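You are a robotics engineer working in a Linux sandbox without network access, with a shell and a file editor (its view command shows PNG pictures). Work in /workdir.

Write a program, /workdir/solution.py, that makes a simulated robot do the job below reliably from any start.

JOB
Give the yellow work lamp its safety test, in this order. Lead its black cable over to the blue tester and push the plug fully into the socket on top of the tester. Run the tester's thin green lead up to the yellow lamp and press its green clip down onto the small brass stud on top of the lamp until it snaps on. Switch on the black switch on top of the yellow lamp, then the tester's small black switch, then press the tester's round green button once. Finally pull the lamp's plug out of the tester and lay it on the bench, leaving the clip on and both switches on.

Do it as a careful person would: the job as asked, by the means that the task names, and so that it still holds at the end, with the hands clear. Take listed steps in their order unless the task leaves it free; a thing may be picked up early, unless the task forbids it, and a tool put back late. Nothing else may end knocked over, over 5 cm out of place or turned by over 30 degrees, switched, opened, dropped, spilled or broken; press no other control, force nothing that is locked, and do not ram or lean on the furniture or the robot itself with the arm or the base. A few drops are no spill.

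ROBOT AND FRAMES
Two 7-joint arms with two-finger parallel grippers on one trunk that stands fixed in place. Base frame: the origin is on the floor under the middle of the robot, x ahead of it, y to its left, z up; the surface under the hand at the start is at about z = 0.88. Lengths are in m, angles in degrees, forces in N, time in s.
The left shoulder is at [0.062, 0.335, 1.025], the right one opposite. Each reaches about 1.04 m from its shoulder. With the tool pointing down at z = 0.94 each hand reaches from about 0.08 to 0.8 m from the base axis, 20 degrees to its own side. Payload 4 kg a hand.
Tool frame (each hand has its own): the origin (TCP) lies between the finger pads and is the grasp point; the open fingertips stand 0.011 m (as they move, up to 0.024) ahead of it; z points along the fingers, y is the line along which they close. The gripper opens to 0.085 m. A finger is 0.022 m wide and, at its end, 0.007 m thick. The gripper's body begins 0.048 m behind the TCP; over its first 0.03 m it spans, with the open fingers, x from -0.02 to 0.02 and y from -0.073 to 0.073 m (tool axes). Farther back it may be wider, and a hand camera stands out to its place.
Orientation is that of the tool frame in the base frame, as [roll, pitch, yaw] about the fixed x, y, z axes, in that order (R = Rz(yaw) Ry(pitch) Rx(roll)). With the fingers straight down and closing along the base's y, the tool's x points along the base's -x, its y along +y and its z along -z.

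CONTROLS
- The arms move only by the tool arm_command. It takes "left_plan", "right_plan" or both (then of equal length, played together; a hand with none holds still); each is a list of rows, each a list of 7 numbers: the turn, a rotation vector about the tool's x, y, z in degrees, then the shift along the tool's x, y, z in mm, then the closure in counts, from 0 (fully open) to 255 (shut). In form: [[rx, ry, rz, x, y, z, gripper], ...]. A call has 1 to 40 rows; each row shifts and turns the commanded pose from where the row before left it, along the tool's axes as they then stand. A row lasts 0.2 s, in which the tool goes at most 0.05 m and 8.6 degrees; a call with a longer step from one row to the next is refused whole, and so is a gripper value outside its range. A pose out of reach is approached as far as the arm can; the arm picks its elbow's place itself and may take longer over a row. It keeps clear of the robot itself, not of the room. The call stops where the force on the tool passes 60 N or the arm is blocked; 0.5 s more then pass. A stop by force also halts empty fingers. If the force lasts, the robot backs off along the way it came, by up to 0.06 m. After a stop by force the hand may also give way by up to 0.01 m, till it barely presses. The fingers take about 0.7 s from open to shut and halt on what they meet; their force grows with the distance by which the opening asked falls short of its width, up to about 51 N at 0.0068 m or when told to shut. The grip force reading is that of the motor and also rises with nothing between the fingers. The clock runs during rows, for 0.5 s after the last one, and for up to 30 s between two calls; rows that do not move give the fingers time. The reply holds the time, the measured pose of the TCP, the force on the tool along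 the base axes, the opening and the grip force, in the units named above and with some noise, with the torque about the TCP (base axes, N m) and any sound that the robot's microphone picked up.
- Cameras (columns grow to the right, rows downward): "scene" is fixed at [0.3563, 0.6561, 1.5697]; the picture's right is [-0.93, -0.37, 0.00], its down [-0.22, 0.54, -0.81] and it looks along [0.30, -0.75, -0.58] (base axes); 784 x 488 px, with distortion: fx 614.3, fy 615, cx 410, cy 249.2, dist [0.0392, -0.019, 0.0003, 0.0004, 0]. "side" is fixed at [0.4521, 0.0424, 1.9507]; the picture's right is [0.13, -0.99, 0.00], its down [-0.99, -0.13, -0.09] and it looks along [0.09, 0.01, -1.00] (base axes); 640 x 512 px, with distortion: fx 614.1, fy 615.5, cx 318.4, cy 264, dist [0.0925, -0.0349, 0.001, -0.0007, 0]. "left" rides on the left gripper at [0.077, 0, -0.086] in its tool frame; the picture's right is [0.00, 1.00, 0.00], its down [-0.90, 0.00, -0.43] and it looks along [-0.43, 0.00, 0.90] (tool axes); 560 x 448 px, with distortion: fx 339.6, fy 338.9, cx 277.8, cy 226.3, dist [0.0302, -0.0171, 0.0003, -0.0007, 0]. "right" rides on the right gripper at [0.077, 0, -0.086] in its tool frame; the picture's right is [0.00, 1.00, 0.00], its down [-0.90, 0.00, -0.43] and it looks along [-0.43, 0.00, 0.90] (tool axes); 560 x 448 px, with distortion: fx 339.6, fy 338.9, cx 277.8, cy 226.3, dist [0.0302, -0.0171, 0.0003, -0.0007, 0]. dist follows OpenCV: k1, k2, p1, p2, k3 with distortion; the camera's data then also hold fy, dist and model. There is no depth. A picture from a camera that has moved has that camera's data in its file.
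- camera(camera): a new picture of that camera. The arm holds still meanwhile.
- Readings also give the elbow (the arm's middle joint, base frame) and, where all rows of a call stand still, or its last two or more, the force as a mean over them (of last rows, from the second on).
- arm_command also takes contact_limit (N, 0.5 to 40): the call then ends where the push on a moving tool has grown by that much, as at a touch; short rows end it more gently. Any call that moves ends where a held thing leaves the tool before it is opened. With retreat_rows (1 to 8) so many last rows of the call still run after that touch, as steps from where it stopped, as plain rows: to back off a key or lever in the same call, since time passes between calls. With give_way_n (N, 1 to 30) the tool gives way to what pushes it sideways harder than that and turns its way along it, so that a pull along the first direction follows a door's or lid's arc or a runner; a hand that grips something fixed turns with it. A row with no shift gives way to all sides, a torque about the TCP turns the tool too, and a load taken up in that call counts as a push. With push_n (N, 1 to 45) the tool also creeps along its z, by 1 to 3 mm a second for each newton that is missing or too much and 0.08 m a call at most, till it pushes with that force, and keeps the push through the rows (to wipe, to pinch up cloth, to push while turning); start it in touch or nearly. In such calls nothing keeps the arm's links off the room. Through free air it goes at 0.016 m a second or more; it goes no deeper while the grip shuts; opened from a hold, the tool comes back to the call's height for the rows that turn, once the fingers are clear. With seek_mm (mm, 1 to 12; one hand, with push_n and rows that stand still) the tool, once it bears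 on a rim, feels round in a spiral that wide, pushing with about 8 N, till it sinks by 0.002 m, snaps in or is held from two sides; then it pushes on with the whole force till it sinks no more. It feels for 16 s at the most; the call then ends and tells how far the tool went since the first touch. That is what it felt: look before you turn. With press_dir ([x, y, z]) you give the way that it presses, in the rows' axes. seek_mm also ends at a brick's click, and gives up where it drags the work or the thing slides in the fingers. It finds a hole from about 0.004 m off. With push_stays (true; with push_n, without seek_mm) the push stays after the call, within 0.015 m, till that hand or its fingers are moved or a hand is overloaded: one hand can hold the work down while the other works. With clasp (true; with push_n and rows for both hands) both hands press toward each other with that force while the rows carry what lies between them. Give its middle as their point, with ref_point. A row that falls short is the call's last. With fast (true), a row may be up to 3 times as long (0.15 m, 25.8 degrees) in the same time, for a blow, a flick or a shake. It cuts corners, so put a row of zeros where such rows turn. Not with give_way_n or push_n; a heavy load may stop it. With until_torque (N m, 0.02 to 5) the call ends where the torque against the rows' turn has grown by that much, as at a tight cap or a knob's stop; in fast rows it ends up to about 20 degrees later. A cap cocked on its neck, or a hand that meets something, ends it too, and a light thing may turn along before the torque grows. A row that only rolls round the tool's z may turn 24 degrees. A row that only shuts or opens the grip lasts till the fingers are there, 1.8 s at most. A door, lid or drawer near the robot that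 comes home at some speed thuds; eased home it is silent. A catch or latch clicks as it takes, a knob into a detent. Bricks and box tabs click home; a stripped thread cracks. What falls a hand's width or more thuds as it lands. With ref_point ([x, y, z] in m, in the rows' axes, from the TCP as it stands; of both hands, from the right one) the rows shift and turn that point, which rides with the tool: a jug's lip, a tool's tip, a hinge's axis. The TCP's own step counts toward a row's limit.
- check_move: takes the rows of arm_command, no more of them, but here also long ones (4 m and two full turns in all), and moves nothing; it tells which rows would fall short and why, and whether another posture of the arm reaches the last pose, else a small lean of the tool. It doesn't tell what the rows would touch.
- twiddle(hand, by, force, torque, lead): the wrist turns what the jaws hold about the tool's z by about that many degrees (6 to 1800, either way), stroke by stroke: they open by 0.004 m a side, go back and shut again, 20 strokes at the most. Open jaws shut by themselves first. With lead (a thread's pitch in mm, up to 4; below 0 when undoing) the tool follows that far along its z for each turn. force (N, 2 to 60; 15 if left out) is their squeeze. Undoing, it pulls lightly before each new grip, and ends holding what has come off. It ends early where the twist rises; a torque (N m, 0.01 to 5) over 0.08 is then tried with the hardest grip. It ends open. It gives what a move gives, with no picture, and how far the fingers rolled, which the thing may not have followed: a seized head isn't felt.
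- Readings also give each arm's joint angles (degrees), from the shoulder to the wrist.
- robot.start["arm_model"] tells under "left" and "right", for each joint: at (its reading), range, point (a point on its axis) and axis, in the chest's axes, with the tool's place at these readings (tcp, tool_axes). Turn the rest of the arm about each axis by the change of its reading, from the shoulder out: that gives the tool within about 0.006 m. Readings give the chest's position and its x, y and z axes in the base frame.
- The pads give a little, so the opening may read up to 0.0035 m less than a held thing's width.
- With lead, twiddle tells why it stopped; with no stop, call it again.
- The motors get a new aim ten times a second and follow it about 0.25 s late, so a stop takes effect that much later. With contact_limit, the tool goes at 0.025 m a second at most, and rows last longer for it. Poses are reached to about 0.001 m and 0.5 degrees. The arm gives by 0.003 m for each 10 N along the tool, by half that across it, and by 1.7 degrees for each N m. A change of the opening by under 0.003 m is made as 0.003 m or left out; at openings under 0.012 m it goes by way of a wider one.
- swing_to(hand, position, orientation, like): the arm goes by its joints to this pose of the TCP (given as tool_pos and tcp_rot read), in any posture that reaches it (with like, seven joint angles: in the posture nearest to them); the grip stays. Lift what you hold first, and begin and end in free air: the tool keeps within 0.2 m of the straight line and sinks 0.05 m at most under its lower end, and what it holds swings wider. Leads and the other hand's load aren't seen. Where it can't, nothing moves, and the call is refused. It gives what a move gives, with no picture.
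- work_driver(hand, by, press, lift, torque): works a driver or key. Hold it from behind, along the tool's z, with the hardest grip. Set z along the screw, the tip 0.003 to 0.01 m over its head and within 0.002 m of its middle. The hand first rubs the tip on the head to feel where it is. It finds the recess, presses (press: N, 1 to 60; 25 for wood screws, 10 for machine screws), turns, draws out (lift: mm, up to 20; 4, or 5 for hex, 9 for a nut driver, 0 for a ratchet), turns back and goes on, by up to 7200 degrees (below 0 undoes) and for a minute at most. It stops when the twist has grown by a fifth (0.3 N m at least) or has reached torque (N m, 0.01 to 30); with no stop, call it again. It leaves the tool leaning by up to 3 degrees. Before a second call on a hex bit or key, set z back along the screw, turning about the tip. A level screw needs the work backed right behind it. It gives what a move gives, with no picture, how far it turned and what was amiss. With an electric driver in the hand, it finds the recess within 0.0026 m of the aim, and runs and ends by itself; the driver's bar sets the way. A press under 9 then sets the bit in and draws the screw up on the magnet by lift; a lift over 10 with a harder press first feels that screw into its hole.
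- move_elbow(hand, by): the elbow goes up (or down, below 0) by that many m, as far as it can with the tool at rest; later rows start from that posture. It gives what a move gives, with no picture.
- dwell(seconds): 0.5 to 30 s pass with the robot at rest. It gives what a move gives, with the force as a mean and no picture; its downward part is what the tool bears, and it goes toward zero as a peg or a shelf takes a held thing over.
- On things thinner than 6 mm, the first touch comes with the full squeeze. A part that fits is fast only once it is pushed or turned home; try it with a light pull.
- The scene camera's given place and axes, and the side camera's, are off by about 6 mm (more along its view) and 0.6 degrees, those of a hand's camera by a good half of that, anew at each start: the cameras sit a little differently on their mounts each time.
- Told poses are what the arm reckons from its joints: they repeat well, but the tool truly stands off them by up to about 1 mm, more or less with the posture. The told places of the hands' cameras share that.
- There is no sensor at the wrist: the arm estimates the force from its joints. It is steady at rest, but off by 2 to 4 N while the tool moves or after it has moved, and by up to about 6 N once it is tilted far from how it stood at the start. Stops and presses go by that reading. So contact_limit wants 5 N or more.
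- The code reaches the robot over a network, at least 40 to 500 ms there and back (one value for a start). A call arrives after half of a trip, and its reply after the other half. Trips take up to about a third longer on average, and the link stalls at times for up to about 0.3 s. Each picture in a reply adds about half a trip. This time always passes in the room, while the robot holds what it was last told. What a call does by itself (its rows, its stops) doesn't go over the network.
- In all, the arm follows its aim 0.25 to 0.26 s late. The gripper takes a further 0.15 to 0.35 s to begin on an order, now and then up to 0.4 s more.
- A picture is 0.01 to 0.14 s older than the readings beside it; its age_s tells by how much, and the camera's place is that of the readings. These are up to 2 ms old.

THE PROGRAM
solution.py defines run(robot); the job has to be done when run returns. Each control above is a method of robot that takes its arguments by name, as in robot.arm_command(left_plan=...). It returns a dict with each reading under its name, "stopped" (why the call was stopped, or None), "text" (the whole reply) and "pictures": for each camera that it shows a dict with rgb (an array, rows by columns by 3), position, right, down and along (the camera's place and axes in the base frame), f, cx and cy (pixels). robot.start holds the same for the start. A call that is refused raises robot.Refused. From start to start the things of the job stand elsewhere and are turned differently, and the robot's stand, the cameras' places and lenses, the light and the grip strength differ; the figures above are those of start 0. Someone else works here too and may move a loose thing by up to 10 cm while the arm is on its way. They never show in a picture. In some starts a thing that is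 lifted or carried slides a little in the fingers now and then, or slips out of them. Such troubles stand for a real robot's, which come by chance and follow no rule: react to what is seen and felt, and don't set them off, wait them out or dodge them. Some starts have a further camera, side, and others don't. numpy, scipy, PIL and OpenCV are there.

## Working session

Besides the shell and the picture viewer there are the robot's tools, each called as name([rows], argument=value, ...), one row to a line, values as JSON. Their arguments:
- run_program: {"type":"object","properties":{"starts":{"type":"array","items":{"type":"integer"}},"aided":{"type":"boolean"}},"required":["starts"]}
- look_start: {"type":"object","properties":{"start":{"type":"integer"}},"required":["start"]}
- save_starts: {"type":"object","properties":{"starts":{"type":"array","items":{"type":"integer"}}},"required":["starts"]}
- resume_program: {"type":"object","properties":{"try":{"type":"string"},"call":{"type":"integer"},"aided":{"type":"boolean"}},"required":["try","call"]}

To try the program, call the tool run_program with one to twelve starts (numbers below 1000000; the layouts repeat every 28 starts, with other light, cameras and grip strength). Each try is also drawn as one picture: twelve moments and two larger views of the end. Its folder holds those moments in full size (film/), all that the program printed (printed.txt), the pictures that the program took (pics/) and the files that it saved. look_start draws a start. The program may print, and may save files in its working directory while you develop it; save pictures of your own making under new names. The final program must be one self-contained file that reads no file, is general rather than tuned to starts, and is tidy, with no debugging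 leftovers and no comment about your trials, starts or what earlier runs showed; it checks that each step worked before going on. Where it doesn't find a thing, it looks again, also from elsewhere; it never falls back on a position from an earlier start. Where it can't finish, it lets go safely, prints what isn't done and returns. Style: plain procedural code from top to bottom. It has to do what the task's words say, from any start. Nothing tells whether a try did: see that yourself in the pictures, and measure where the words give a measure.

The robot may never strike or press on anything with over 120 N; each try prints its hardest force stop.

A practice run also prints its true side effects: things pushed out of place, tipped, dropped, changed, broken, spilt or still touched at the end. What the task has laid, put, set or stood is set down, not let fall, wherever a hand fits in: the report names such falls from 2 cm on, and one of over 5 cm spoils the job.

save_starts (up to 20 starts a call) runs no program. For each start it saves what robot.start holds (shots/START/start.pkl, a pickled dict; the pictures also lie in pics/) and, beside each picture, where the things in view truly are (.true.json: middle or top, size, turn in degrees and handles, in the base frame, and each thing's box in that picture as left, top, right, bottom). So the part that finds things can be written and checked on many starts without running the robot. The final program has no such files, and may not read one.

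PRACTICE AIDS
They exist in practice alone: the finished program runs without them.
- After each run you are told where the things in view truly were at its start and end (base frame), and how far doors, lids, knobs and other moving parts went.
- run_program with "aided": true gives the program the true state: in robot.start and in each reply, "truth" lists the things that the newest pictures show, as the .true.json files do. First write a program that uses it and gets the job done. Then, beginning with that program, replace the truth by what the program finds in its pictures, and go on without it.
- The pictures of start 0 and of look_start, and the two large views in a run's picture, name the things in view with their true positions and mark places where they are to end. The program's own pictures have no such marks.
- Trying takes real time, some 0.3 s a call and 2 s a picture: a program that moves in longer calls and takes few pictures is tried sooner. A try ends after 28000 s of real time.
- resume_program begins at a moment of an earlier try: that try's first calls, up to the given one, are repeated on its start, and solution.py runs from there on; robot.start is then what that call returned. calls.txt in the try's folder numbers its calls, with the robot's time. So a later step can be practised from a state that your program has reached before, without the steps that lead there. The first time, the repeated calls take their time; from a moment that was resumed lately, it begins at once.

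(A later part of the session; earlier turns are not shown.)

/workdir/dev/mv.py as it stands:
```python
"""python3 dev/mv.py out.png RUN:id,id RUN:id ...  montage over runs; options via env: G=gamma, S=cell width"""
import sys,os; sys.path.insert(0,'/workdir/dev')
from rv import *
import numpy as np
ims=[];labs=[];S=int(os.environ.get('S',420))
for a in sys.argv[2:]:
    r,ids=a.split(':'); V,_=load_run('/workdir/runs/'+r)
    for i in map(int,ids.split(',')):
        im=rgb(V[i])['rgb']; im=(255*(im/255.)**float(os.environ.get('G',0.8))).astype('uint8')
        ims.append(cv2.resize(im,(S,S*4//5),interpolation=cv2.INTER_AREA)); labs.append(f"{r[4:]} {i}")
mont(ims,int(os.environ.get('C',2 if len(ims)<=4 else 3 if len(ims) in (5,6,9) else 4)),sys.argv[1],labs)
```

```bash
cd /workdir; sed -n 130,295p runs/031_start70/trace.txt | cut -c1-220
```

```text
 127.4    map_cable left clip (v57,v59)
 127.4      cable_near (v57,v59) [0.571, 0.07, 0.898] -> arr(567, 3)
 134.6      #60 arm_c L 23  [469.8, 12.3, 1013.0] [-179.7, -50.0, 30.0] q [96, 39, 52, 93, 24, 56, -96] F [-0.5, -0.5, 0.1] w 0.0852 
 134.6      ELBOW OFF 0.034 predicted [91, 36, 42, 93, 32, 59, -102]
 136.7      #61 move_ L 0  [470.0, 12.1, 1013.1] [-179.7, -50.0, 29.9] q [79, 32, 23, 92, 43, 65, -111] F [-0.2, -0.4, 0.8] w 0.0852 
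 136.7      travel left [[469.6, 12.2, 1012.4] [180.0, -50.0, 30.0]] None -> True
 136.7      #62 pic left plug [0.65, -0.245, 0.979] y90.0 t1 lamp [0.696, 0.152, 0.967] y108.0 t0 clip [0.57, 0.07, 0.897] y-90.0 t0
 136.7      cable_near (v57,v59,v62) [0.571, 0.07, 0.898] -> arr(135, 3)
 136.7    map_cable -> None cpu 0.6
 136.7  find_loose -> True cpu 2.2
 136.7  take_hold clip (([[683.9, 190.8, 1070.8] [0.0, 0.0, 90.0]],1.231),([[683.9, 190.8, 1070.8] [0.0, 0.0, 110.0]],1.715),([[683.9, 190.8, 1070.8] [0.0, 0.0, 130.0]],2.279)..18)
 136.7    plan_carry clip (([[683.9, 190.8, 1070.8] [0.0, 0.0, 90.0]],1.231),([[683.9, 190.8, 1070.8] [0.0, 0.0, 110.0]],1.715),([[683.9, 190.8, 1070.8] [0.0, 0.0, 130.0]],2.279)..18) -> ((left,[[-4.1, -3.4, 20.6] [180.0
 144.2    #63 arm_c L 13  [555.7, 91.3, 970.0] [179.3, -21.3, -51.2] q [-11, 33, -47, 92, 20, 46, 12] F [1.1, -0.9, 0.6] w 0.0444 
 144.2    ELBOW OFF 0.057 predicted [1, 27, -27, 93, 2, 44, 27]
 146.2    #64 move_ L 0  [555.3, 91.1, 969.8] [179.3, -21.2, -51.2] q [4, 27, -22, 93, -2, 44, 30] F [0.1, -1.0, -0.6] w 0.0444 
 146.2    travel left [[555.1, 90.9, 969.3] [179.5, -21.2, -51.4]] -> True
 146.2    close_on left clip [[-4.1, -3.4, 20.6] [180.0, -20.0, 40.0]] 0.022
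 146.2      #65 pic left plug [0.65, -0.245, 0.979] y90.0 t0 lamp [0.696, 0.152, 0.967] y108.0 t0 clip [0.57, 0.07, 0.897] y-90.0 t0
 146.2      fit (v65) [[570.5, 70.4, 897.6] [0.4, -1.3, -91.6]] (14,8,5..5) -> ([[570.9, 70.1, 897.1] [-0.1, -0.6, -91.5]],0.601)
 150.1      #66 arm_c L 13 {'contact_limit': 12} [568.3, 74.7, 918.2] [179.4, -20.5, -51.4] q [8, 32, -20, 93, 1, 38, 28] F [0.0, -0.3, 0.9] w 0.0444 
 152.2      #67 arm_c L 1  [567.8, 75.1, 918.7] [179.6, -20.5, -51.4] q [8, 32, -20, 93, 1, 38, 28] F [0.3, 0.0, 1.5] w 0.0221 
 152.2    close_on -> True
 152.2  take_hold -> left cpu 3.4
 154.4  #68 arm_c L 6  [561.8, 82.9, 970.4] [179.6, -20.4, -51.4] q [6, 28, -21, 90, 0, 45, 28] F [0.9, -0.2, -0.7] w 0.0 ['stopped in row 6 (left hand): the held thing left the tool; ']
 154.4  put_away left clip (([[683.9, 190.8, 1070.8] [0.0, 0.0, 90.0]],1.231),([[683.9, 190.8, 1070.8] [0.0, 0.0, 110.0]],1.715),([[683.9, 190.8, 1070.8] [0.0, 0.0, 130.0]],2.279)..18)
 154.4    lay_down left clip (([[683.9, 190.8, 1070.8] [0.0, 0.0, 90.0]],1.231),([[683.9, 190.8, 1070.8] [0.0, 0.0, 110.0]],1.715),([[683.9, 190.8, 1070.8] [0.0, 0.0, 130.0]],2.279)..18)
 158.0      #69 arm_c L 1  [561.7, 82.9, 970.2] [179.6, -20.4, -51.4] q [6, 28, -21, 90, 0, 45, 28] F [0.9, -0.3, -0.7] w 0.0444 
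 160.2      #70 arm_c L 6  [552.4, 95.6, 1028.1] [179.6, -20.5, -51.4] q [4, 23, -22, 86, -2, 54, 29] F [1.5, -1.4, 0.2] w 0.0444 
 162.1      #71 arm_c L 4  [545.6, 103.7, 1085.7] [179.6, -20.4, -51.4] q [3, 20, -22, 80, -3, 64, 30] F [-0.3, -0.4, -0.8] w 0.0444 
 162.1      travel left [[545.9, 103.7, 1085.7] [179.6, -20.4, -51.4]] -> True
 162.1    lay_down -> None cpu 2.2
 162.1    survey
 165.4      #72 arm_c L 10  [419.2, 360.6, 1270.1] [179.8, -35.0, 0.2] q [-16, -16, -4, 88, -9, 73, 12] F [0.0, -0.1, 0.3] w 0.0848 
 165.4      travel left [[420.0, 360.0, 1270.0] [180.0, -35.0, 0.0]] -> True
 165.4      #73 pic scene plug [0.65, -0.245, 0.979] y90.0 t0 lamp [0.696, 0.152, 0.967] y108.0 t0
 165.4      #74 pic side plug [0.65, -0.245, 0.979] y90.0 t0 lamp [0.696, 0.152, 0.967] y108.0 t0
 169.9      #75 arm_c LR 12  [450.0, 230.1, 1190.0] [-180.0, -15.0, 80.0] q [-1, 19, -41, 64, 27, 108, -113] F [0.8, -0.2, -0.5] w 0.0848 
 169.9      #76 pic left plug [0.65, -0.245, 0.979] y90.0 t0 lamp [0.696, 0.152, 0.967] y108.0 t0 clip [0.625, 0.034, 0.891] y-175.0 t94
 169.9      #77 pic right plug [0.65, -0.245, 0.979] y90.0 t0 lamp [0.696, 0.152, 0.967] y108.0 t0 clip [0.625, 0.034, 0.891] y-175.0 t94
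 174.2      #78 arm_c LR 12  [449.6, 200.4, 1210.4] [179.9, -10.1, 0.1] q [-23, 14, -60, 68, 18, 96, -33] F [0.2, -0.3, -0.5] w 0.0848 
 174.2      #79 pic left plug [0.65, -0.245, 0.979] y90.0 t0 lamp [0.696, 0.152, 0.967] y108.0 t0 clip [0.625, 0.034, 0.891] y-175.0 t94
 174.2      #80 pic right plug [0.65, -0.245, 0.979] y90.0 t0 lamp [0.696, 0.152, 0.967] y108.0 t0 clip [0.625, 0.034, 0.891] y-175.0 t94
 177.3      #81 arm_c LR 6  [499.6, 190.2, 1249.6] [-179.8, -35.1, -30.1] q [-60, -3, -64, 81, -18, 69, 27] F [0.9, 0.9, 0.5] w 0.0848 
 177.3      #82 pic left plug [0.65, -0.245, 0.979] y90.0 t0 lamp [0.696, 0.152, 0.967] y108.0 t0 clip [0.625, 0.034, 0.891] y-175.0 t94
 177.3      #83 pic right plug [0.65, -0.245, 0.979] y90.0 t0 lamp [0.696, 0.152, 0.967] y108.0 t0 clip [0.625, 0.034, 0.891] y-175.0 t94
 180.2      #84 arm_c LR 5  [449.7, 250.6, 1269.7] [179.8, -52.1, -9.8] q [-51, -29, -27, 103, -44, 60, 39] F [0.1, 0.0, 0.4] w 0.0848 
 180.2      #85 pic left plug [0.65, -0.245, 0.979] y90.0 t0 lamp [0.696, 0.152, 0.967] y108.0 t0
 180.2      #86 pic right plug [0.65, -0.245, 0.979] y90.0 t0 lamp [0.696, 0.152, 0.967] y108.0 t0
 182.8      #87 arm_c LR 4  [419.3, 360.6, 1269.6] [179.7, -35.2, 0.1] q [-61, -19, -27, 88, -28, 79, 31] F [-0.4, 0.3, 1.0] w 0.0848 
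 182.8      find_lamp (v73,v74,v76..10)
 182.8        likely_places (v73,v74,v76..10) yellow (1.045) -> ([[690.0, 160.0, 1045.0] [0.0, 0.0, 110.0]])
 182.8        fit (v76,v77,v79..8) [[690.0, 160.0, 880.0] [0.0, 0.0, 110.0]] (25,16,12..7) -> ([[696.3, 153.7, 880.0] [0.0, -0.0, 107.6]],0.848)
 182.8        stud_evidence (v76,v77,v79..8) [[696.3, 153.7, 880.0] [-0.0, 0.0, -72.4]] -> -0.24
 182.8        stud_evidence (v76,v77,v79..8) [[696.3, 153.7, 880.0] [0.0, -0.0, 107.6]] -> 0.3
 182.8      find_lamp -> True
 182.8      likely_places (v73,v74,v76..10) red (1.045) -> ([[695.0, 375.0, 1045.0] [0.0, 0.0, 90.0]])
 182.8    survey -> None cpu 1.0
 182.8  put_away -> None cpu 3.3
 182.8  find_loose clip
 182.8    likely_places (v73,v74,v76..10) green [0.896, 0.956, 1.07] -> ([[625.7, 36.7, 896.0] [0.0, 0.0, 0.0]],[[618.3, -132.0, 956.0] [0.0, 0.0, 0.0]],[[603.7, -25.7, 896.0] [0.0, 0.0, 0.0]]) cpu 1.3
 189.1    #88 arm_c L 15  [581.6, 37.0, 1034.0] [179.8, -20.0, 0.1] q [15, 33, -36, 73, 36, 67, -55] F [0.2, -0.1, 0.2] w 0.0848 
 190.7    #89 move_ L 0  [581.7, 37.5, 1033.6] [179.9, -20.0, 0.2] q [21, 31, -24, 74, 28, 64, -50] F [-0.6, 0.3, 0.2] w 0.0848 
 190.7    travel left [[582.2, 36.7, 1033.8] [180.0, -20.0, 0.0]] None -> True
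 190.7    #90 pic left plug [0.65, -0.245, 0.979] y90.0 t0 lamp [0.696, 0.152, 0.967] y108.0 t0 clip [0.625, 0.034, 0.891] y-175.0 t94
 194.4    #91 arm_c L 10  [549.7, -38.1, 993.3] [-179.6, -49.9, 44.8] q [59, 51, 1, 57, 47, 88, -112] F [1.0, -1.0, 1.3] w 0.0848 
 194.4    travel left [[550.4, -38.6, 993.6] [180.0, -50.0, 45.0]] None -> True
 194.4    #92 pic left plug [0.65, -0.245, 0.979] y90.0 t0 lamp [0.696, 0.152, 0.967] y108.0 t0 clip [0.625, 0.034, 0.891] y-175.0 t94
 194.4    likely_places (v90,v92) green [0.896, 0.956, 1.07] -> ([[625.7, 36.7, 896.0] [0.0, 0.0, 0.0]],[[603.7, 11.0, 956.0] [0.0, 0.0, 0.0]],[[611.0, -22.0, 896.0] [0.0, 0.0, 0.0]])
 194.4    pose_in (v90,v92) clip [0.626, 0.037, 0.896] -> ([[626.4, 35.2, 891.2] [-103.2, 46.9, -173.2]],0.725)
 194.4    best_find clip (v90,v92) [0.626, 0.037, 0.896] -> ([[626.4, 35.2, 891.2] [-103.2, 46.9, -173.2]],0.725) cpu 0.6
 194.4    map_cable left clip (v90,v92)
 194.4      cable_near (v90,v92) [0.626, 0.035, 0.891] -> arr(336, 3)
 200.5      #93 arm_c L 17  [568.2, 137.0, 1005.8] [-179.8, -49.9, -60.2] q [12, 22, 18, 111, 105, -52, -64] F [0.1, 0.6, -0.8] w 0.0848 
 200.5      travel left [[568.2, 136.1, 1006.1] [180.0, -50.0, -60.0]] None -> True
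 200.5      #94 pic left plug [0.65, -0.245, 0.979] y90.0 t0 lamp [0.696, 0.152, 0.967] y108.0 t0 clip [0.625, 0.034, 0.891] y-175.0 t94
 200.5      cable_near (v90,v92,v94) [0.626, 0.035, 0.891] -> arr(74, 3)
 200.5    map_cable -> None cpu 0.6
 200.5  find_loose -> True cpu 3.6
 200.5  take_hold clip (([[684.2, 191.8, 1071.0] [0.0, 0.0, 90.0]],1.231),([[684.2, 191.8, 1071.0] [0.0, 0.0, 110.0]],1.714),([[684.2, 191.8, 1071.0] [0.0, 0.0, 130.0]],2.278)..18)
 200.5    plan_carry clip (([[684.2, 191.8, 1071.0] [0.0, 0.0, 90.0]],1.231),([[684.2, 191.8, 1071.0] [0.0, 0.0, 110.0]],1.714),([[684.2, 191.8, 1071.0] [0.0, 0.0, 130.0]],2.278)..18) -> () cpu 2.0
 200.5  take_hold -> None cpu 2.0
 200.5  find_loose clip
 205.9    #95 arm_c L 7  [595.7, 66.3, 1029.0] [-179.8, -19.8, -45.1] q [51, 33, 50, 78, 141, -66, -132] F [-0.5, 0.4, -0.1] w 0.0848 
 205.9    ELBOW OFF 0.037 predicted [43, 30, 35, 78, 150, -62, -138]
 207.8    #96 move_ L 0  [595.9, 66.5, 1029.5] [-179.9, -19.9, -45.1] q [37, 28, 25, 78, 156, -60, -143] F [-1.1, -0.4, -0.4] w 0.0848 
 207.8    travel left [[595.7, 65.9, 1029.0] [180.0, -20.0, -45.0]] None -> True
 207.8    #97 pic left plug [0.65, -0.245, 0.979] y90.0 t0 lamp [0.696, 0.152, 0.967] y108.0 t0 clip [0.625, 0.034, 0.891] y-175.0 t94
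 215.5    #98 arm_c L 19  [533.9, -17.3, 988.6] [-179.9, -50.2, 29.9] q [59, 40, -2, 81, -125, -71, 65] F [1.2, -1.5, -0.5] w 0.0848 
 215.5    ELBOW OFF 0.05 predicted [70, 40, 17, 82, -136, -64, 71]
 215.5    travel left [[534.2, -18.1, 988.8] [180.0, -50.0, 30.0]] None -> True
 215.5    #99 pic left plug [0.65, -0.245, 0.979] y90.0 t0 lamp [0.696, 0.152, 0.967] y108.0 t0 clip [0.625, 0.034, 0.891] y-175.0 t94
 215.5    likely_places (v97,v99) green [0.896, 0.956, 1.07] -> ([[625.7, 36.7, 896.0] [0.0, 0.0, 0.0]],[[596.3, 18.3, 956.0] [0.0, 0.0, 0.0]],[[611.0, -22.0, 896.0] [0.0, 0.0, 0.0]])
 215.5    pose_in (v97,v99) clip [0.626, 0.037, 0.896] -> ([[626.3, 34.4, 890.7] [-101.8, 51.8, -171.8]],0.809)
 215.5    best_find clip (v97,v99) [0.626, 0.035, 0.891] -> ([[626.3, 34.4, 890.7] [-101.8, 51.8, -171.8]],0.809) cpu 0.6
 215.5    map_cable left clip (v97,v99)
 215.5      cable_near (v97,v99) [0.626, 0.034, 0.891] -> arr(222, 3)
 223.3      #100 arm_c L 17  [568.2, 136.5, 1005.5] [-179.7, -50.0, -60.2] q [2, 22, 4, 110, 108, -47, -65] F [-0.3, 1.0, 0.5] w 0.0848 
 223.3      travel left [[568.0, 135.3, 1005.6] [180.0, -50.0, -60.0]] None -> True
 223.3      #101 pic left plug [0.65, -0.245, 0.979] y90.0 t0 lamp [0.696, 0.152, 0.967] y108.0 t0 clip [0.625, 0.034, 0.891] y-175.0 t94
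 223.3      cable_near (v97,v99,v101) [0.626, 0.034, 0.891] -> arr(34, 3)
 223.3    map_cable -> None cpu 0.6
 223.3  find_loose -> True cpu 2.2
 223.3  take_hold clip (([[684.2, 191.8, 1071.0] [0.0, 0.0, 90.0]],1.231),([[684.2, 191.8, 1071.0] [0.0, 0.0, 110.0]],1.714),([[684.2, 191.8, 1071.0] [0.0, 0.0, 130.0]],2.278)..18)
 223.3    plan_carry clip (([[684.2, 191.8, 1071.0] [0.0, 0.0, 90.0]],1.231),([[684.2, 191.8, 1071.0] [0.0, 0.0, 110.0]],1.714),([[684.2, 191.8, 1071.0] [0.0, 0.0, 130.0]],2.278)..18) -> () cpu 2.1
 223.3  take_hold -> None cpu 2.1
 223.3  find_loose clip
 228.9    #102 arm_c L 7  [595.2, 65.2, 1028.6] [-179.8, -19.9, -45.1] q [45, 30, 38, 78, 148, -63, -138] F [0.6, 0.6, 0.3] w 0.0848 
 228.9    ELBOW OFF 0.032 predicted [37, 28, 24, 78, 156, -60, -143]
 230.5    #103 move_ L 0  [595.3, 66.1, 1029.0] [-179.8, -20.0, -45.0] q [38, 28, 25, 78, 156, -60, -143] F [-0.1, -0.6, -0.9] w 0.0848 
 230.5    travel left [[595.6, 65.1, 1028.5] [180.0, -20.0, -45.0]] None -> True
 230.5    #104 pic left plug [0.65, -0.245, 0.979] y90.0 t0 lamp [0.696, 0.152, 0.967] y108.0 t0 clip [0.625, 0.034, 0.891] y-175.0 t94
 238.5    #105 arm_c L 17  [534.0, -18.7, 987.7] [179.9, -50.0, 29.9] q [60, 40, 0, 81, -126, -70, 65] F [0.3, -0.7, 0.5] w 0.0848 
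 238.5    ELBOW OFF 0.051 predicted [71, 40, 19, 82, -137, -64, 72]
 238.5    travel left [[534.1, -18.8, 988.3] [180.0, -50.0, 30.0]] None -> True
 238.5    #106 pic left plug [0.65, -0.245, 0.979] y90.0 t0 lamp [0.696, 0.152, 0.967] y108.0 t0 clip [0.625, 0.034, 0.891] y-175.0 t94
 238.5    likely_places (v104,v106) green [0.896, 0.956, 1.07] -> ([[625.7, 36.7, 896.0] [0.0, 0.0, 0.0]],[[596.3, 18.3, 956.0] [0.0, 0.0, 0.0]],[[603.7, -25.7, 896.0] [0.0, 0.0, 0.0]])
 238.5    pose_in (v104,v106) clip [0.626, 0.037, 0.896] -> ([[626.5, 34.4, 890.6] [-112.3, 72.6, 175.1]],0.805)
 238.5    best_find clip (v104,v106) [0.626, 0.034, 0.891] -> ([[626.5, 34.4, 890.6] [-112.3, 72.6, 175.1]],0.805) cpu 0.6
 238.5    map_cable left clip (v104,v106)
 238.5      cable_near (v104,v106) [0.627, 0.034, 0.891] -> arr(206, 3)
 243.7      #107 arm_c L 14  [568.9, 135.6, 1005.5] [180.0, -50.1, -60.0] q [-6, 22, -5, 110, -70, 44, 113] F [-0.3, 0.7, -0.5] w 0.0848 
 243.7      ELBOW OFF 0.032 predicted [6, 22, 10, 111, -74, 49, 115]
 243.7      travel left [[568.2, 135.3, 1005.5] [180.0, -50.0, -60.0]] None -> True
 243.7      #108 pic left plug [0.65, -0.245, 0.979] y90.0 t0 lamp [0.696, 0.152, 0.967] y108.0 t0 clip [0.625, 0.034, 0.891] y-175.0 t94
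 243.7      cable_near (v104,v106,v108) [0.627, 0.034, 0.891] -> arr(20, 3)
 243.7    map_cable -> None cpu 0.5
 243.7  find_loose -> True cpu 2.1
 243.7  take_hold clip (([[684.2, 191.8, 1071.0] [0.0, 0.0, 90.0]],1.231),([[684.2, 191.8, 1071.0] [0.0, 0.0, 110.0]],1.714),([[684.2, 191.8, 1071.0] [0.0, 0.0, 130.0]],2.278)..18)
 243.7    plan_carry clip (([[684.2, 191.8, 1071.0] [0.0, 0.0, 90.0]],1.231),([[684.2, 191.8, 1071.0] [0.0, 0.0, 110.0]],1.714),([[684.2, 191.8, 1071.0] [0.0, 0.0, 130.0]],2.278)..18) -> () cpu 1.9
 243.7  take_hold -> None cpu 1.9
 243.7  find_loose clip
 249.0    #109 arm_c L 7  [596.0, 65.9, 1028.6] [-179.9, -20.2, -44.9] q [42, 29, 32, 78, -29, 61, 40] F [0.3, 0.0, 0.4] w 0.0848 
 249.0    ELBOW OFF 0.034 predicted [33, 28, 17, 78, -19, 59, 34]
 250.3    #110 move_ L 0  [595.7, 65.7, 1029.0] [180.0, -20.1, -44.9] q [37, 28, 25, 78, -24, 60, 37] F [0.9, 0.9, -0.2] w 0.0848 
 250.3    travel left [[595.8, 65.1, 1028.4] [180.0, -20.0, -45.0]] None -> True
 250.3    #111 pic left plug [0.65, -0.245, 0.979] y90.0 t0 lamp [0.696, 0.152, 0.967] y108.0 t0 clip [0.625, 0.034, 0.891] y-175.0 t94
 255.4    #112 arm_c L 16  [534.5, -18.2, 989.0] [179.8, -50.1, 30.2] q [93, 54, 68, 83, -1, 53, -76] F [0.1, -0.9, -0.9] w 0.0848 
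 258.1    #113 move_ L 0  [534.9, -18.7, 988.5] [179.8, -50.0, 30.1] q [72, 41, 21, 82, 42, 63, -107] F [0.5, -0.1, -1.2] w 0.0848 
 258.1    travel left [[534.3, -18.9, 988.2] [180.0, -50.0, 30.0]] None -> True
 258.1    #114 pic left plug [0.65, -0.245, 0.979] y90.0 t0 lamp [0.696, 0.152, 0.967] y108.0 t0 clip [0.625, 0.034, 0.891] y-175.0 t94
 258.1    likely_places (v111,v114) green [0.896, 0.956, 1.07] -> ([[625.7, 36.7, 896.0] [0.0, 0.0, 0.0]],[[596.3, 18.3, 956.0] [0.0, 0.0, 0.0]],[[611.0, -22.0, 896.0] [0.0, 0.0, 0.0]])
 258.1    pose_in (v111,v114) clip [0.626, 0.037, 0.896] -> ([[626.1, 34.6, 891.1] [-102.8, 53.0, -172.5]],0.804)
 258.1    best_find clip (v111,v114) [0.627, 0.034, 0.891] -> ([[626.1, 34.6, 891.1] [-102.8, 53.0, -172.5]],0.804) cpu 0.5
 258.1    map_cable left clip (v111,v114)
 258.1      cable_near (v111,v114) [0.626, 0.035, 0.891] -> arr(299, 3)
 264.6      #115 arm_c L 21  [568.4, 136.0, 1005.7] [-179.9, -49.8, -60.1] q [-44, 38, -64, 109, -15, 21, 68] F [-1.0, 0.2, -0.4] w 0.0848 
 264.6      ELBOW OFF 0.054 predicted [-37, 31, -51, 109, -41, 25, 91]
 267.6      #116 move_ L 0  [568.3, 135.9, 1005.3] [179.9, -49.7, -60.0] q [-18, 24, -21, 110, -63, 38, 108] F [0.9, -0.6, -1.1] w 0.0848 
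 267.6      travel left [[567.9, 135.6, 1005.9] [180.0, -50.0, -60.0]] None -> True
 267.6      #117 pic left plug [0.65, -0.245, 0.979] y90.0 t0 lamp [0.696, 0.152, 0.967] y108.0 t0 clip [0.625, 0.034, 0.891] y-175.0 t94
 267.6      cable_near (v111,v114,v117) [0.626, 0.035, 0.891] -> arr(31, 3)
 267.6    map_cable -> None
 267.6  find_loose -> True cpu 1.9
 267.6  take_hold clip (([[684.2, 191.8, 1071.0] [0.0, 0.0, 90.0]],1.231),([[684.2, 191.8, 1071.0] [0.0, 0.0, 110.0]],1.714),([[684.2, 191.8, 1071.0] [0.0, 0.0, 130.0]],2.278)..18)
 267.6    plan_carry clip (([[684.2, 191.8, 1071.0] [0.0, 0.0, 90.0]],1.231),([[684.2, 191.8, 1071.0] [0.0, 0.0, 110.0]],1.714),([[684.2, 191.8, 1071.0] [0.0, 0.0, 130.0]],2.278)..18) -> () cpu 1.9
 267.6  take_hold -> None cpu 1.9
Not done: snap the clip onto the stud
Not done: switch the lamp on
Not done: switch the tester on
Not done: press the test button
Not done: unplug the lamp and lay the plug on the bench
Not done: see that the clip and both switches are still on
 274.3  #118 arm_c L 13  [420.3, 361.1, 1270.0] [-179.8, -35.0, -0.3] q [-8, -16, 1, 88, -5, 73, 10] F [0.2, 0.1, -0.6] w 0.0848 
 274.3  ELBOW OFF 0.036 predicted [-26, -16, -10, 88, -12, 74, 16]
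 274.3  travel left [[420.0, 360.0, 1270.0] [180.0, -35.0, 0.0]] -> True
 277.4  #119 swing R 0  [420.2, -359.6, 1270.1] [180.0, -35.1, -0.1] q [-8, -16, 1, 89, -5, 73, 9] F [-0.1, -0.3, 2.7] w 0.0852 
```

```bash
cd /workdir; python3 dev/mv.py /tmp/a.png 031_start70:65,97,99,101; cat dev/parts/55_vision.py | sed -n 1,120p
```

```text
# ---------------------------------------------------------------- finding shapes in pictures

def tone(view, colour):
    """How much each pixel has this colour, with 0.5 as the borderline; the bench serves as the white balance."""
    if colour not in view:
        red, green, blue = np.moveaxis(view["rgb"] * known["gain"][view["camera"]], -1, 0)
        most, least = np.maximum.reduce([red, green, blue]), np.minimum.reduce([red, green, blue])
        excess = {"black": lambda: (128 - 2 * most + least - 2 * np.maximum(blue - red - 10, 0)) / 110,
                  "yellow": lambda: ((np.minimum(red, green) - blue) / (green + 20) - 0.41) / 0.35,
                  "green": lambda: ((green - np.maximum(red, blue)) / (green + 20) - 0.13) / 0.42,
                  "blue": lambda: ((blue - red) / (blue + 20) - 0.25) / 0.45,
                  "red": lambda: ((red - np.maximum(green, blue)) / (red + 20) - 0.42) / 0.2}
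        view[colour] = np.clip(0.5 + excess[colour](), -1.0, 1.1).astype(np.float32)
    return view[colour]


def in_picture(view, pixels, border=2):
    height, width = view["rgb"].shape[:2]
    return ((pixels > border) & (pixels < np.array([width, height]) - 1 - border)).all(axis=-1)


def grid(xs, ys, height):
    return np.stack(np.broadcast_arrays(xs[:, None], ys[None], height), axis=-1)


def balance(view):
    """Sets a camera's colour gains from a view that is mostly bench."""
    pixels = project(view, grid(np.arange(0.4, 0.86, 0.01), np.arange(-0.4, 0.45, 0.01), BENCH_Z))
    colours = sample(view["rgb"], pixels)[in_picture(view, pixels)]
    wood = colours[(colours[:, 0] > np.maximum(colours[:, 1], 90)) & (colours[:, 1] > 0.9 * colours[:, 2])]
    gain = np.array([205, 170, 145]) / np.median(wood, axis=0) if len(wood) > 50 else np.full(3, 1.15)
    known["gain"][view["camera"]] = gain.astype(np.float32)


def hand_boxes(hand, camera):
    """Boxes round the parts of a hand that can hide things from a camera."""
    tip, half = tip_reach(opening(hand)), opening(hand) / 2
    parts = [((-0.0125, half - 0.0012, tip - 0.04), (0.0125, half + 0.009, tip + 0.0015)),
             ((-0.02, half - 0.001, -0.06), (0.02, half + 0.035, tip - 0.034))]
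    boxes = [box(measured(hand) @ frame(turn(UP, side)), low, high) for side in (0, 180) for low, high in parts]
    if camera != hand:
        boxes += [box(measured(hand), (-0.045, -0.06, -0.3), (0.045, 0.06, -0.055)),
                  box(measured(hand), (0.0, -0.035, -0.13), (0.105, 0.035, -0.08))]
    return boxes


def hidden(origin, points, boxes):
    """Which points cannot be seen from origin for these boxes."""
    covered = np.zeros(np.shape(points)[:-1], bool)
    for to_box, half in boxes:
        start = placed(to_box, origin)
        step = placed(to_box, points) - start + 1e-12
        low, high = (-half - start) / step, (half - start) / step
        enter, leave = np.minimum(low, high).max(axis=-1), np.maximum(low, high).min(axis=-1)
        covered |= (enter < leave) & (enter < 1) & (leave > 0)
    return covered


def over_bench(points):
    if "tester" not in known:
        return np.ones(points.shape[:-1], bool)
    return box_distance(box(known["tester"], *BENCH_TOP), points) < 0


def likely_places(views, colour, heights, size, count=1, solids=()):
    """Level poses where a patch of this colour and size (length, width) stands out in most views, the best first.

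    It is not sought within the solids, which are boxes, nor expected in views where they hide it.
    """
    cell = min(0.005, size[1] / 6)
    xs, ys = np.arange(0.27, 1.02, cell), np.arange(-0.55, 0.66, cell)
    rim = np.arange(-size[0] / 2 - 0.025, size[0] / 2 + 0.025, cell)
    rim = grid(rim - rim.mean(), rim - rim.mean(), 0.0)
    found = []
    for height in heights:
        points, shown, seen = grid(xs, ys, height), 0.0, 0.0
        free = over_bench(points) & (room_at(points, solids) > size[1] / 4 if solids else True)
        for view in views:
            pixels = project(view, points)
            visible = in_picture(view, pixels) & free
            if "tool" in view:
                visible &= (pixels[..., 1] < view["cy"] + 55) | (np.abs(pixels[..., 0] - view["cx"]) < 100)
            visible[visible] = ~hidden(view["pose"][:3, 3], points[visible], solids)
            shown = shown + visible * np.clip(2 * sample(tone(view, colour), pixels) - 0.5, 0, 1)
            seen = seen + visible
        share = (shown / np.maximum(seen, min(2.3, len(views)))).astype(np.float32) ** 2
        for yaw in range(0, 180, 10) if size[0] > size[1] else [0]:
            beyond = (np.abs(rim @ turn(UP, yaw))[..., :2] - np.array(size) / 2).max(axis=-1)
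            inner, outer = beyond < -0.002, (beyond > 0.008) & (beyond < 0.022)
            score = cv2.filter2D(share, -1, inner / inner.sum() - outer / outer.sum())
            for _ in range(count):
                best = np.unravel_index(np.argmax(score), score.shape)
                found.append((score[best], frame(turn(UP, yaw), points[best])))
                score[np.linalg.norm(points - points[best], axis=-1) < 0.04] = 0
    places = []
    for score, pose in sorted(found, key=lambda entry: -entry[0]):
        if score > 0.12 and all(np.linalg.norm(pose[:2, 3] - other[:2, 3]) > 0.03 for other in places):
            places.append(pose)
    return places[:count]


def rounded_box(half, radius, middle=(0, 0, 0)):
    round_off = unit([step for step in itertools.product(range(4), repeat=3) if sum(step) == 3])
    return np.vstack([(np.array(half) - radius + radius * round_off) * signs
                      for signs in itertools.product((-1, 1), repeat=3)]) + middle


def rod(axis, *rings):
    """Corners of a turned body: each ring is its middle and its radius."""
    across = unit(np.cross(axis, [0.6, 0.48, 0.64]))
    spokes = np.array([turn(axis, degrees) @ across for degrees in range(0, 360, 15)])
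    return np.vstack([middle + radius * spokes for middle, radius in rings])


def outline(view, parts, pose, spacing):
    """Points on the visible silhouette of a thing made of convex parts (in its own frame), and their normals."""
    hulls = []
    for part in parts:
```

View /tmp/a.png

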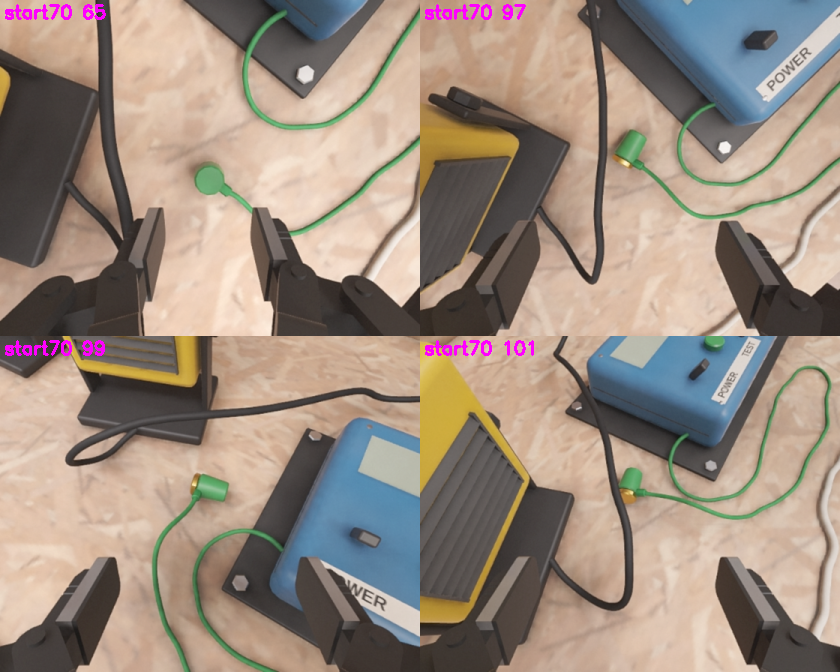

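```bash
cd /workdir; sed -n 120,400p dev/parts/55_vision.py; cat dev/parts/30_room.py
```

```text
    for part in parts:
        flat = project(view, placed(pose, part))
        order = cv2.convexHull(flat.astype(np.float32), returnPoints=False)[:, 0]
        order = np.r_[order, order[0]]
        hulls.append((part[order], flat[order], unit(np.diff(flat[order], axis=0))[:, ::-1] * [1, -1]))
    points, normals = [], []
    for hull in hulls:
        corners, flat, outward = hull
        run_up = np.r_[0, np.cumsum(np.linalg.norm(np.diff(flat, axis=0), axis=1))]
        at = np.arange(0, run_up[-1] - 1e-6, max(spacing, run_up[-1] / 250))
        spots = np.stack([np.interp(at, run_up, column) for column in corners.T], axis=-1)
        pixels = project(view, placed(pose, spots))
        free = in_picture(view, pixels, 5)
        for other in hulls:
            if other is not hull:
                free &= ((pixels[:, None] - other[1][:-1]) * other[2]).sum(axis=-1).max(axis=1) > 1.5
        points.append(spots[free])
        normals.append(outward[np.searchsorted(run_up, at, "right") - 1][free])
    points, normals = np.vstack(points), np.vstack(normals)
    visible = ~hidden(view["pose"][:3, 3], placed(pose, points), view["screens"])
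    return points[visible], normals[visible]


def edges_near(view, colour, pixels, normals, reach):
    """How far out along each normal the colour ends (px), and whether it ends within reach at all."""
    steps = np.arange(-reach - 2, reach + 2.1, 0.5)
    profile = sample(tone(view, colour), pixels[:, None] + steps[:, None] * normals[:, None])
    fall = profile[:, :-6] - profile[:, 6:]
    proper = (profile[:, :-6] > 0.25) & (profile[:, 6:] < 0.5) & (fall > 0.25)
    merit = (proper * fall / (1 + (steps[3:-3] / reach) ** 2))[:, 1:-1]
    rows, best = np.arange(len(pixels)), np.argmax(merit, axis=1) + 1
    before, peak, after = fall[rows, best - 1], fall[rows, best], fall[rows, best + 1]
    fine = np.clip(0.5 * (after - before) / np.maximum(2 * peak - before - after, 1e-3), -1.5, 1.5)
    return steps[best + 3] + 0.5 * fine, merit.max(axis=1) > 0


def fit(views, shape, pose, leeway, reaches=(12, 8, 5, 3, 2)):
    """Moves a shape till its silhouette lies on the edges of its colour; gives the pose and the share that does.

    leeway is how far the pose may be off, as a shift (m) and a turn (degrees) in the shape's own axes.
    """
    colour, parts, floor = shape
    scale, first, guess, share = np.array(leeway) * np.r_[np.ones(3), np.radians(np.ones(3))], pose, np.zeros(6), 0.0
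    for reach in reaches:
        slopes, gaps, total = [], [], 0
        nudged = np.array([first @ small_move(scale * (guess + step)) for step in 1e-3 * np.eye(6)])
        for view in views:
            points, normals = outline(view, parts, pose, 2.0)
            points, normals = points[points[:, 2] > floor], normals[points[:, 2] > floor]
            if len(points):
                pixels = project(view, placed(pose, points))
                gap, found = edges_near(view, colour, pixels, normals, reach)
                moved = project(view, points @ nudged[:, :3, :3].transpose(0, 2, 1) + nudged[:, None, :3, 3])
                slopes.append((1e3 * (moved - pixels) * normals).sum(axis=-1).T[found])
                gaps.append(gap[found])
                total += len(points)
        if sum(map(len, gaps)) < 15:
            return pose, 0.0
        slopes, gaps, change = np.vstack(slopes), np.concatenate(gaps), np.zeros(6)
        for _ in range(4):
            weighted = slopes.T * 0.3 / (1 + ((gaps - slopes @ change) / (0.35 * reach)) ** 2)
            change = np.linalg.solve(weighted @ slopes + np.eye(6), weighted @ gaps - guess)
        guess = guess + change
        pose = first @ small_move(scale * guess)
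        share = np.exp(-0.5 * ((gaps - slopes @ change) / 1.1) ** 2).sum() / max(total, 40)
    return pose, share


# ---------------------------------------------------------------- what the arms must keep off

def named_boxes():
    """Boxes round the furniture and round the things found so far, with some room to spare."""
    boxes = {"bench": box(frame(), (0.24, -2, 0.7), (1.2, 0.7, BENCH_Z)),
             "trunk": box(frame(), (-0.2, -0.42, 0.7), (0.17, 0.42, 0.9))}
    if "tester" in known:
        for name, (low, high) in FIXTURES.items():
            boxes[name] = box(known["tester"], low, high)
    for name in ("lamp", "other lamp"):
        if name in known:
            spare = 0.0 if name == "lamp" else 0.012
            for part, (low, high) in LAMP_PARTS.items():
                boxes[f"{name} {part}"] = box(known[name], np.array(low) - spare, np.array(high) + spare)
    if "clip" in known:
        boxes["clip"] = box(known["clip"], (-0.01, -0.01, -0.017), (0.01, 0.01, 0.017))
    if "plug" in known:
        boxes["plug"] = box(known["plug"], -PLUG_HALF - 0.002, PLUG_HALF + 0.002)
    return boxes


def obstacles(leave_out=()):
    return [obstacle for name, obstacle in named_boxes().items() if name not in leave_out]


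def boxes_of(*words):
    return [obstacle for name, obstacle in named_boxes().items() if name.endswith(words)]


def room_at(points, boxes):
    return np.min([box_distance(obstacle, points) for obstacle in boxes], axis=0)


def clearance(hand, angles, width, load=None, leave_out=()):
    """Least room between the arm and anything else for a stack of postures; negative past a joint's limit."""
    tool, points, _ = arm_chain(hand, angles)
    centres, radii = arm_balls(tool, points, width, load)
    room = (room_at(centres, obstacles(leave_out)) - radii).min(axis=1)
    if "other arm" not in leave_out:
        other = other_hand(hand)
        other_tool, other_points, _ = arm_chain(other, joints(other)[None])
        other_centres, other_radii = arm_balls(other_tool, other_points, OPEN)
        big = other_radii > 0.012
        gaps = cdist(centres.reshape(-1, 3), other_centres[0, big]) - other_radii[big]
        room = np.minimum(room, (gaps.min(axis=1).reshape(len(angles), -1) - radii).min(axis=1) - 0.025)
    limits = np.array(known["model"][hand]["range"]) + [3, -3]
    limits[3, 0] = 16.0
    outside = ((angles < limits[:, 0]) | (angles > limits[:, 1])).any(axis=1)
    return np.where(outside, -1.0, room)


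def awkwardness(hand, poses, width, load=None, leave_out=()):
    """A cost for each of these tool poses with the elbow up; infinite where it is blocked or out of reach."""
    cost = np.full(len(poses), np.inf)
    wrist = poses[:, :3, 3] - WRIST_TO_TCP * poses[:, :3, 2]
    near = np.flatnonzero((np.linalg.norm(wrist - shoulder(hand), axis=1) < 0.725) & (poses[:, 2, 2] < 0.3))
    if len(near):
        angles = elbow_up(hand, poses[near])
        room = clearance(hand, angles, width, load, leave_out)
        fine = np.abs(pose_error(arm_chain(hand, angles)[0], poses[near])).max(axis=1) < 0.001
        fine &= (np.abs(angles[:, 5]) > 12) & (room > 0.001)
        strains = [1 - room / 0.025, 1.5 - angles[:, 3] / 35, angles[:, 3] / 15 - 7.3, np.abs(angles[:, 4]) / 50 - 0.7,
                   np.minimum(1.8 - angles[:, 5] / 22, 1.9), np.abs(angles[:, 6]) / 50 - 2]
        cost[near[fine]] = (np.maximum(strains, 0) ** 2).sum(axis=0)[fine]
    return cost


def effort(hand, poses):
    """A cost for the leverage that an upright push or pull at these tool poses has on shoulder and wrist."""
    reach = np.linalg.norm(poses[:, :2, 3] - shoulder(hand)[:2], axis=1)
    return (reach / 0.6) ** 4 + 4 * (1 - poses[:, 2, 2] ** 2) ** 2


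def trace(hand, routes, width, load=None, leave_out=()):
    """Plays routes (lists of poses from the present one on) on the model; gives a cost each, infinite if blocked."""
    routes = np.asarray(routes)
    angles = np.tile(joints(hand), (len(routes), 1))
    first = arm_chain(hand, angles[:1])[0][0]
    least = min(0.001, clearance(hand, angles[:1], width, load, leave_out)[0] - 0.001)
    cost, alive, behind = np.zeros(len(routes)), np.arange(len(routes)), np.tile(first, (len(routes), 1, 1))
    for leg in range(routes.shape[1]):
        error = pose_error(behind, routes[:, leg])
        length = np.linalg.norm(error[:, :3], axis=1) + 0.15 * np.linalg.norm(error[:, 3:], axis=1)
        steps = int(length[alive].max() / 0.02) + 1
        for goal in between(behind, routes[:, leg], np.arange(1, steps + 1) / steps):
            moved = step_joints(hand, angles[alive], goal[alive], 3)
            room = clearance(hand, moved, width, load, leave_out)
            tool, points, _ = arm_chain(hand, moved)
            fine = np.abs(pose_error(tool, goal[alive])).max(axis=1) < 0.002
            swing = np.abs(moved - angles[alive]).max(axis=1)
            cramped = np.clip(1 - room / 0.04, 0, 1) ** 2 + np.clip(1 - moved[:, 3] / 30, 0, 1)
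            cramped += np.clip(1 - np.abs(moved[:, 5]) / 25, 0, 1) + (elbow_aside(points) / 0.25) ** 2
            cost[alive] += length[alive] / steps * (1 + 6 * cramped) + 0.002 * swing
            angles[alive] = moved
            alive = alive[fine & (room > least) & (swing < 25)]
            if not len(alive):
                return np.full(len(routes), np.inf)
        behind = routes[:, leg]
    return np.where(np.isin(np.arange(len(routes)), alive), cost, np.inf)


def detours(hand, goal, count, spread):
    """Routes to goal over two poses on the way, scattered round the straight way and round the joints' way."""
    start, random = aim(hand), known["random"]
    shares = np.array([[1 / 3], [2 / 3]])
    by_joints = arm_chain(hand, joints(hand) * (1 - shares) + elbow_up(hand, goal[None]) * shares)[0]
    ways = [np.array(between(start, goal, shares[:, 0])), by_joints]
    routes = [[*way, goal] for way in ways]
    for index in range(count):
        size = spread * random.uniform(0.15, 1)
        common = random.normal(0, 0.08, 3) + [-0.03, 0, 0.08]
        vias = []
        for via, end in zip(ways[index % 2], (start, goal)):
            near_end = via[:3, 3] + random.uniform(0, 1) * (end[:3, 3] - via[:3, 3])
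            spin = Rotation.from_rotvec(size * random.normal(0, 0.25, 3)).as_matrix()
            vias.append(frame(spin @ via[:3, :3], near_end + size * (common + random.normal(0, 0.04, 3))))
        routes.append([*vias, goal])
    return np.array(routes)
```

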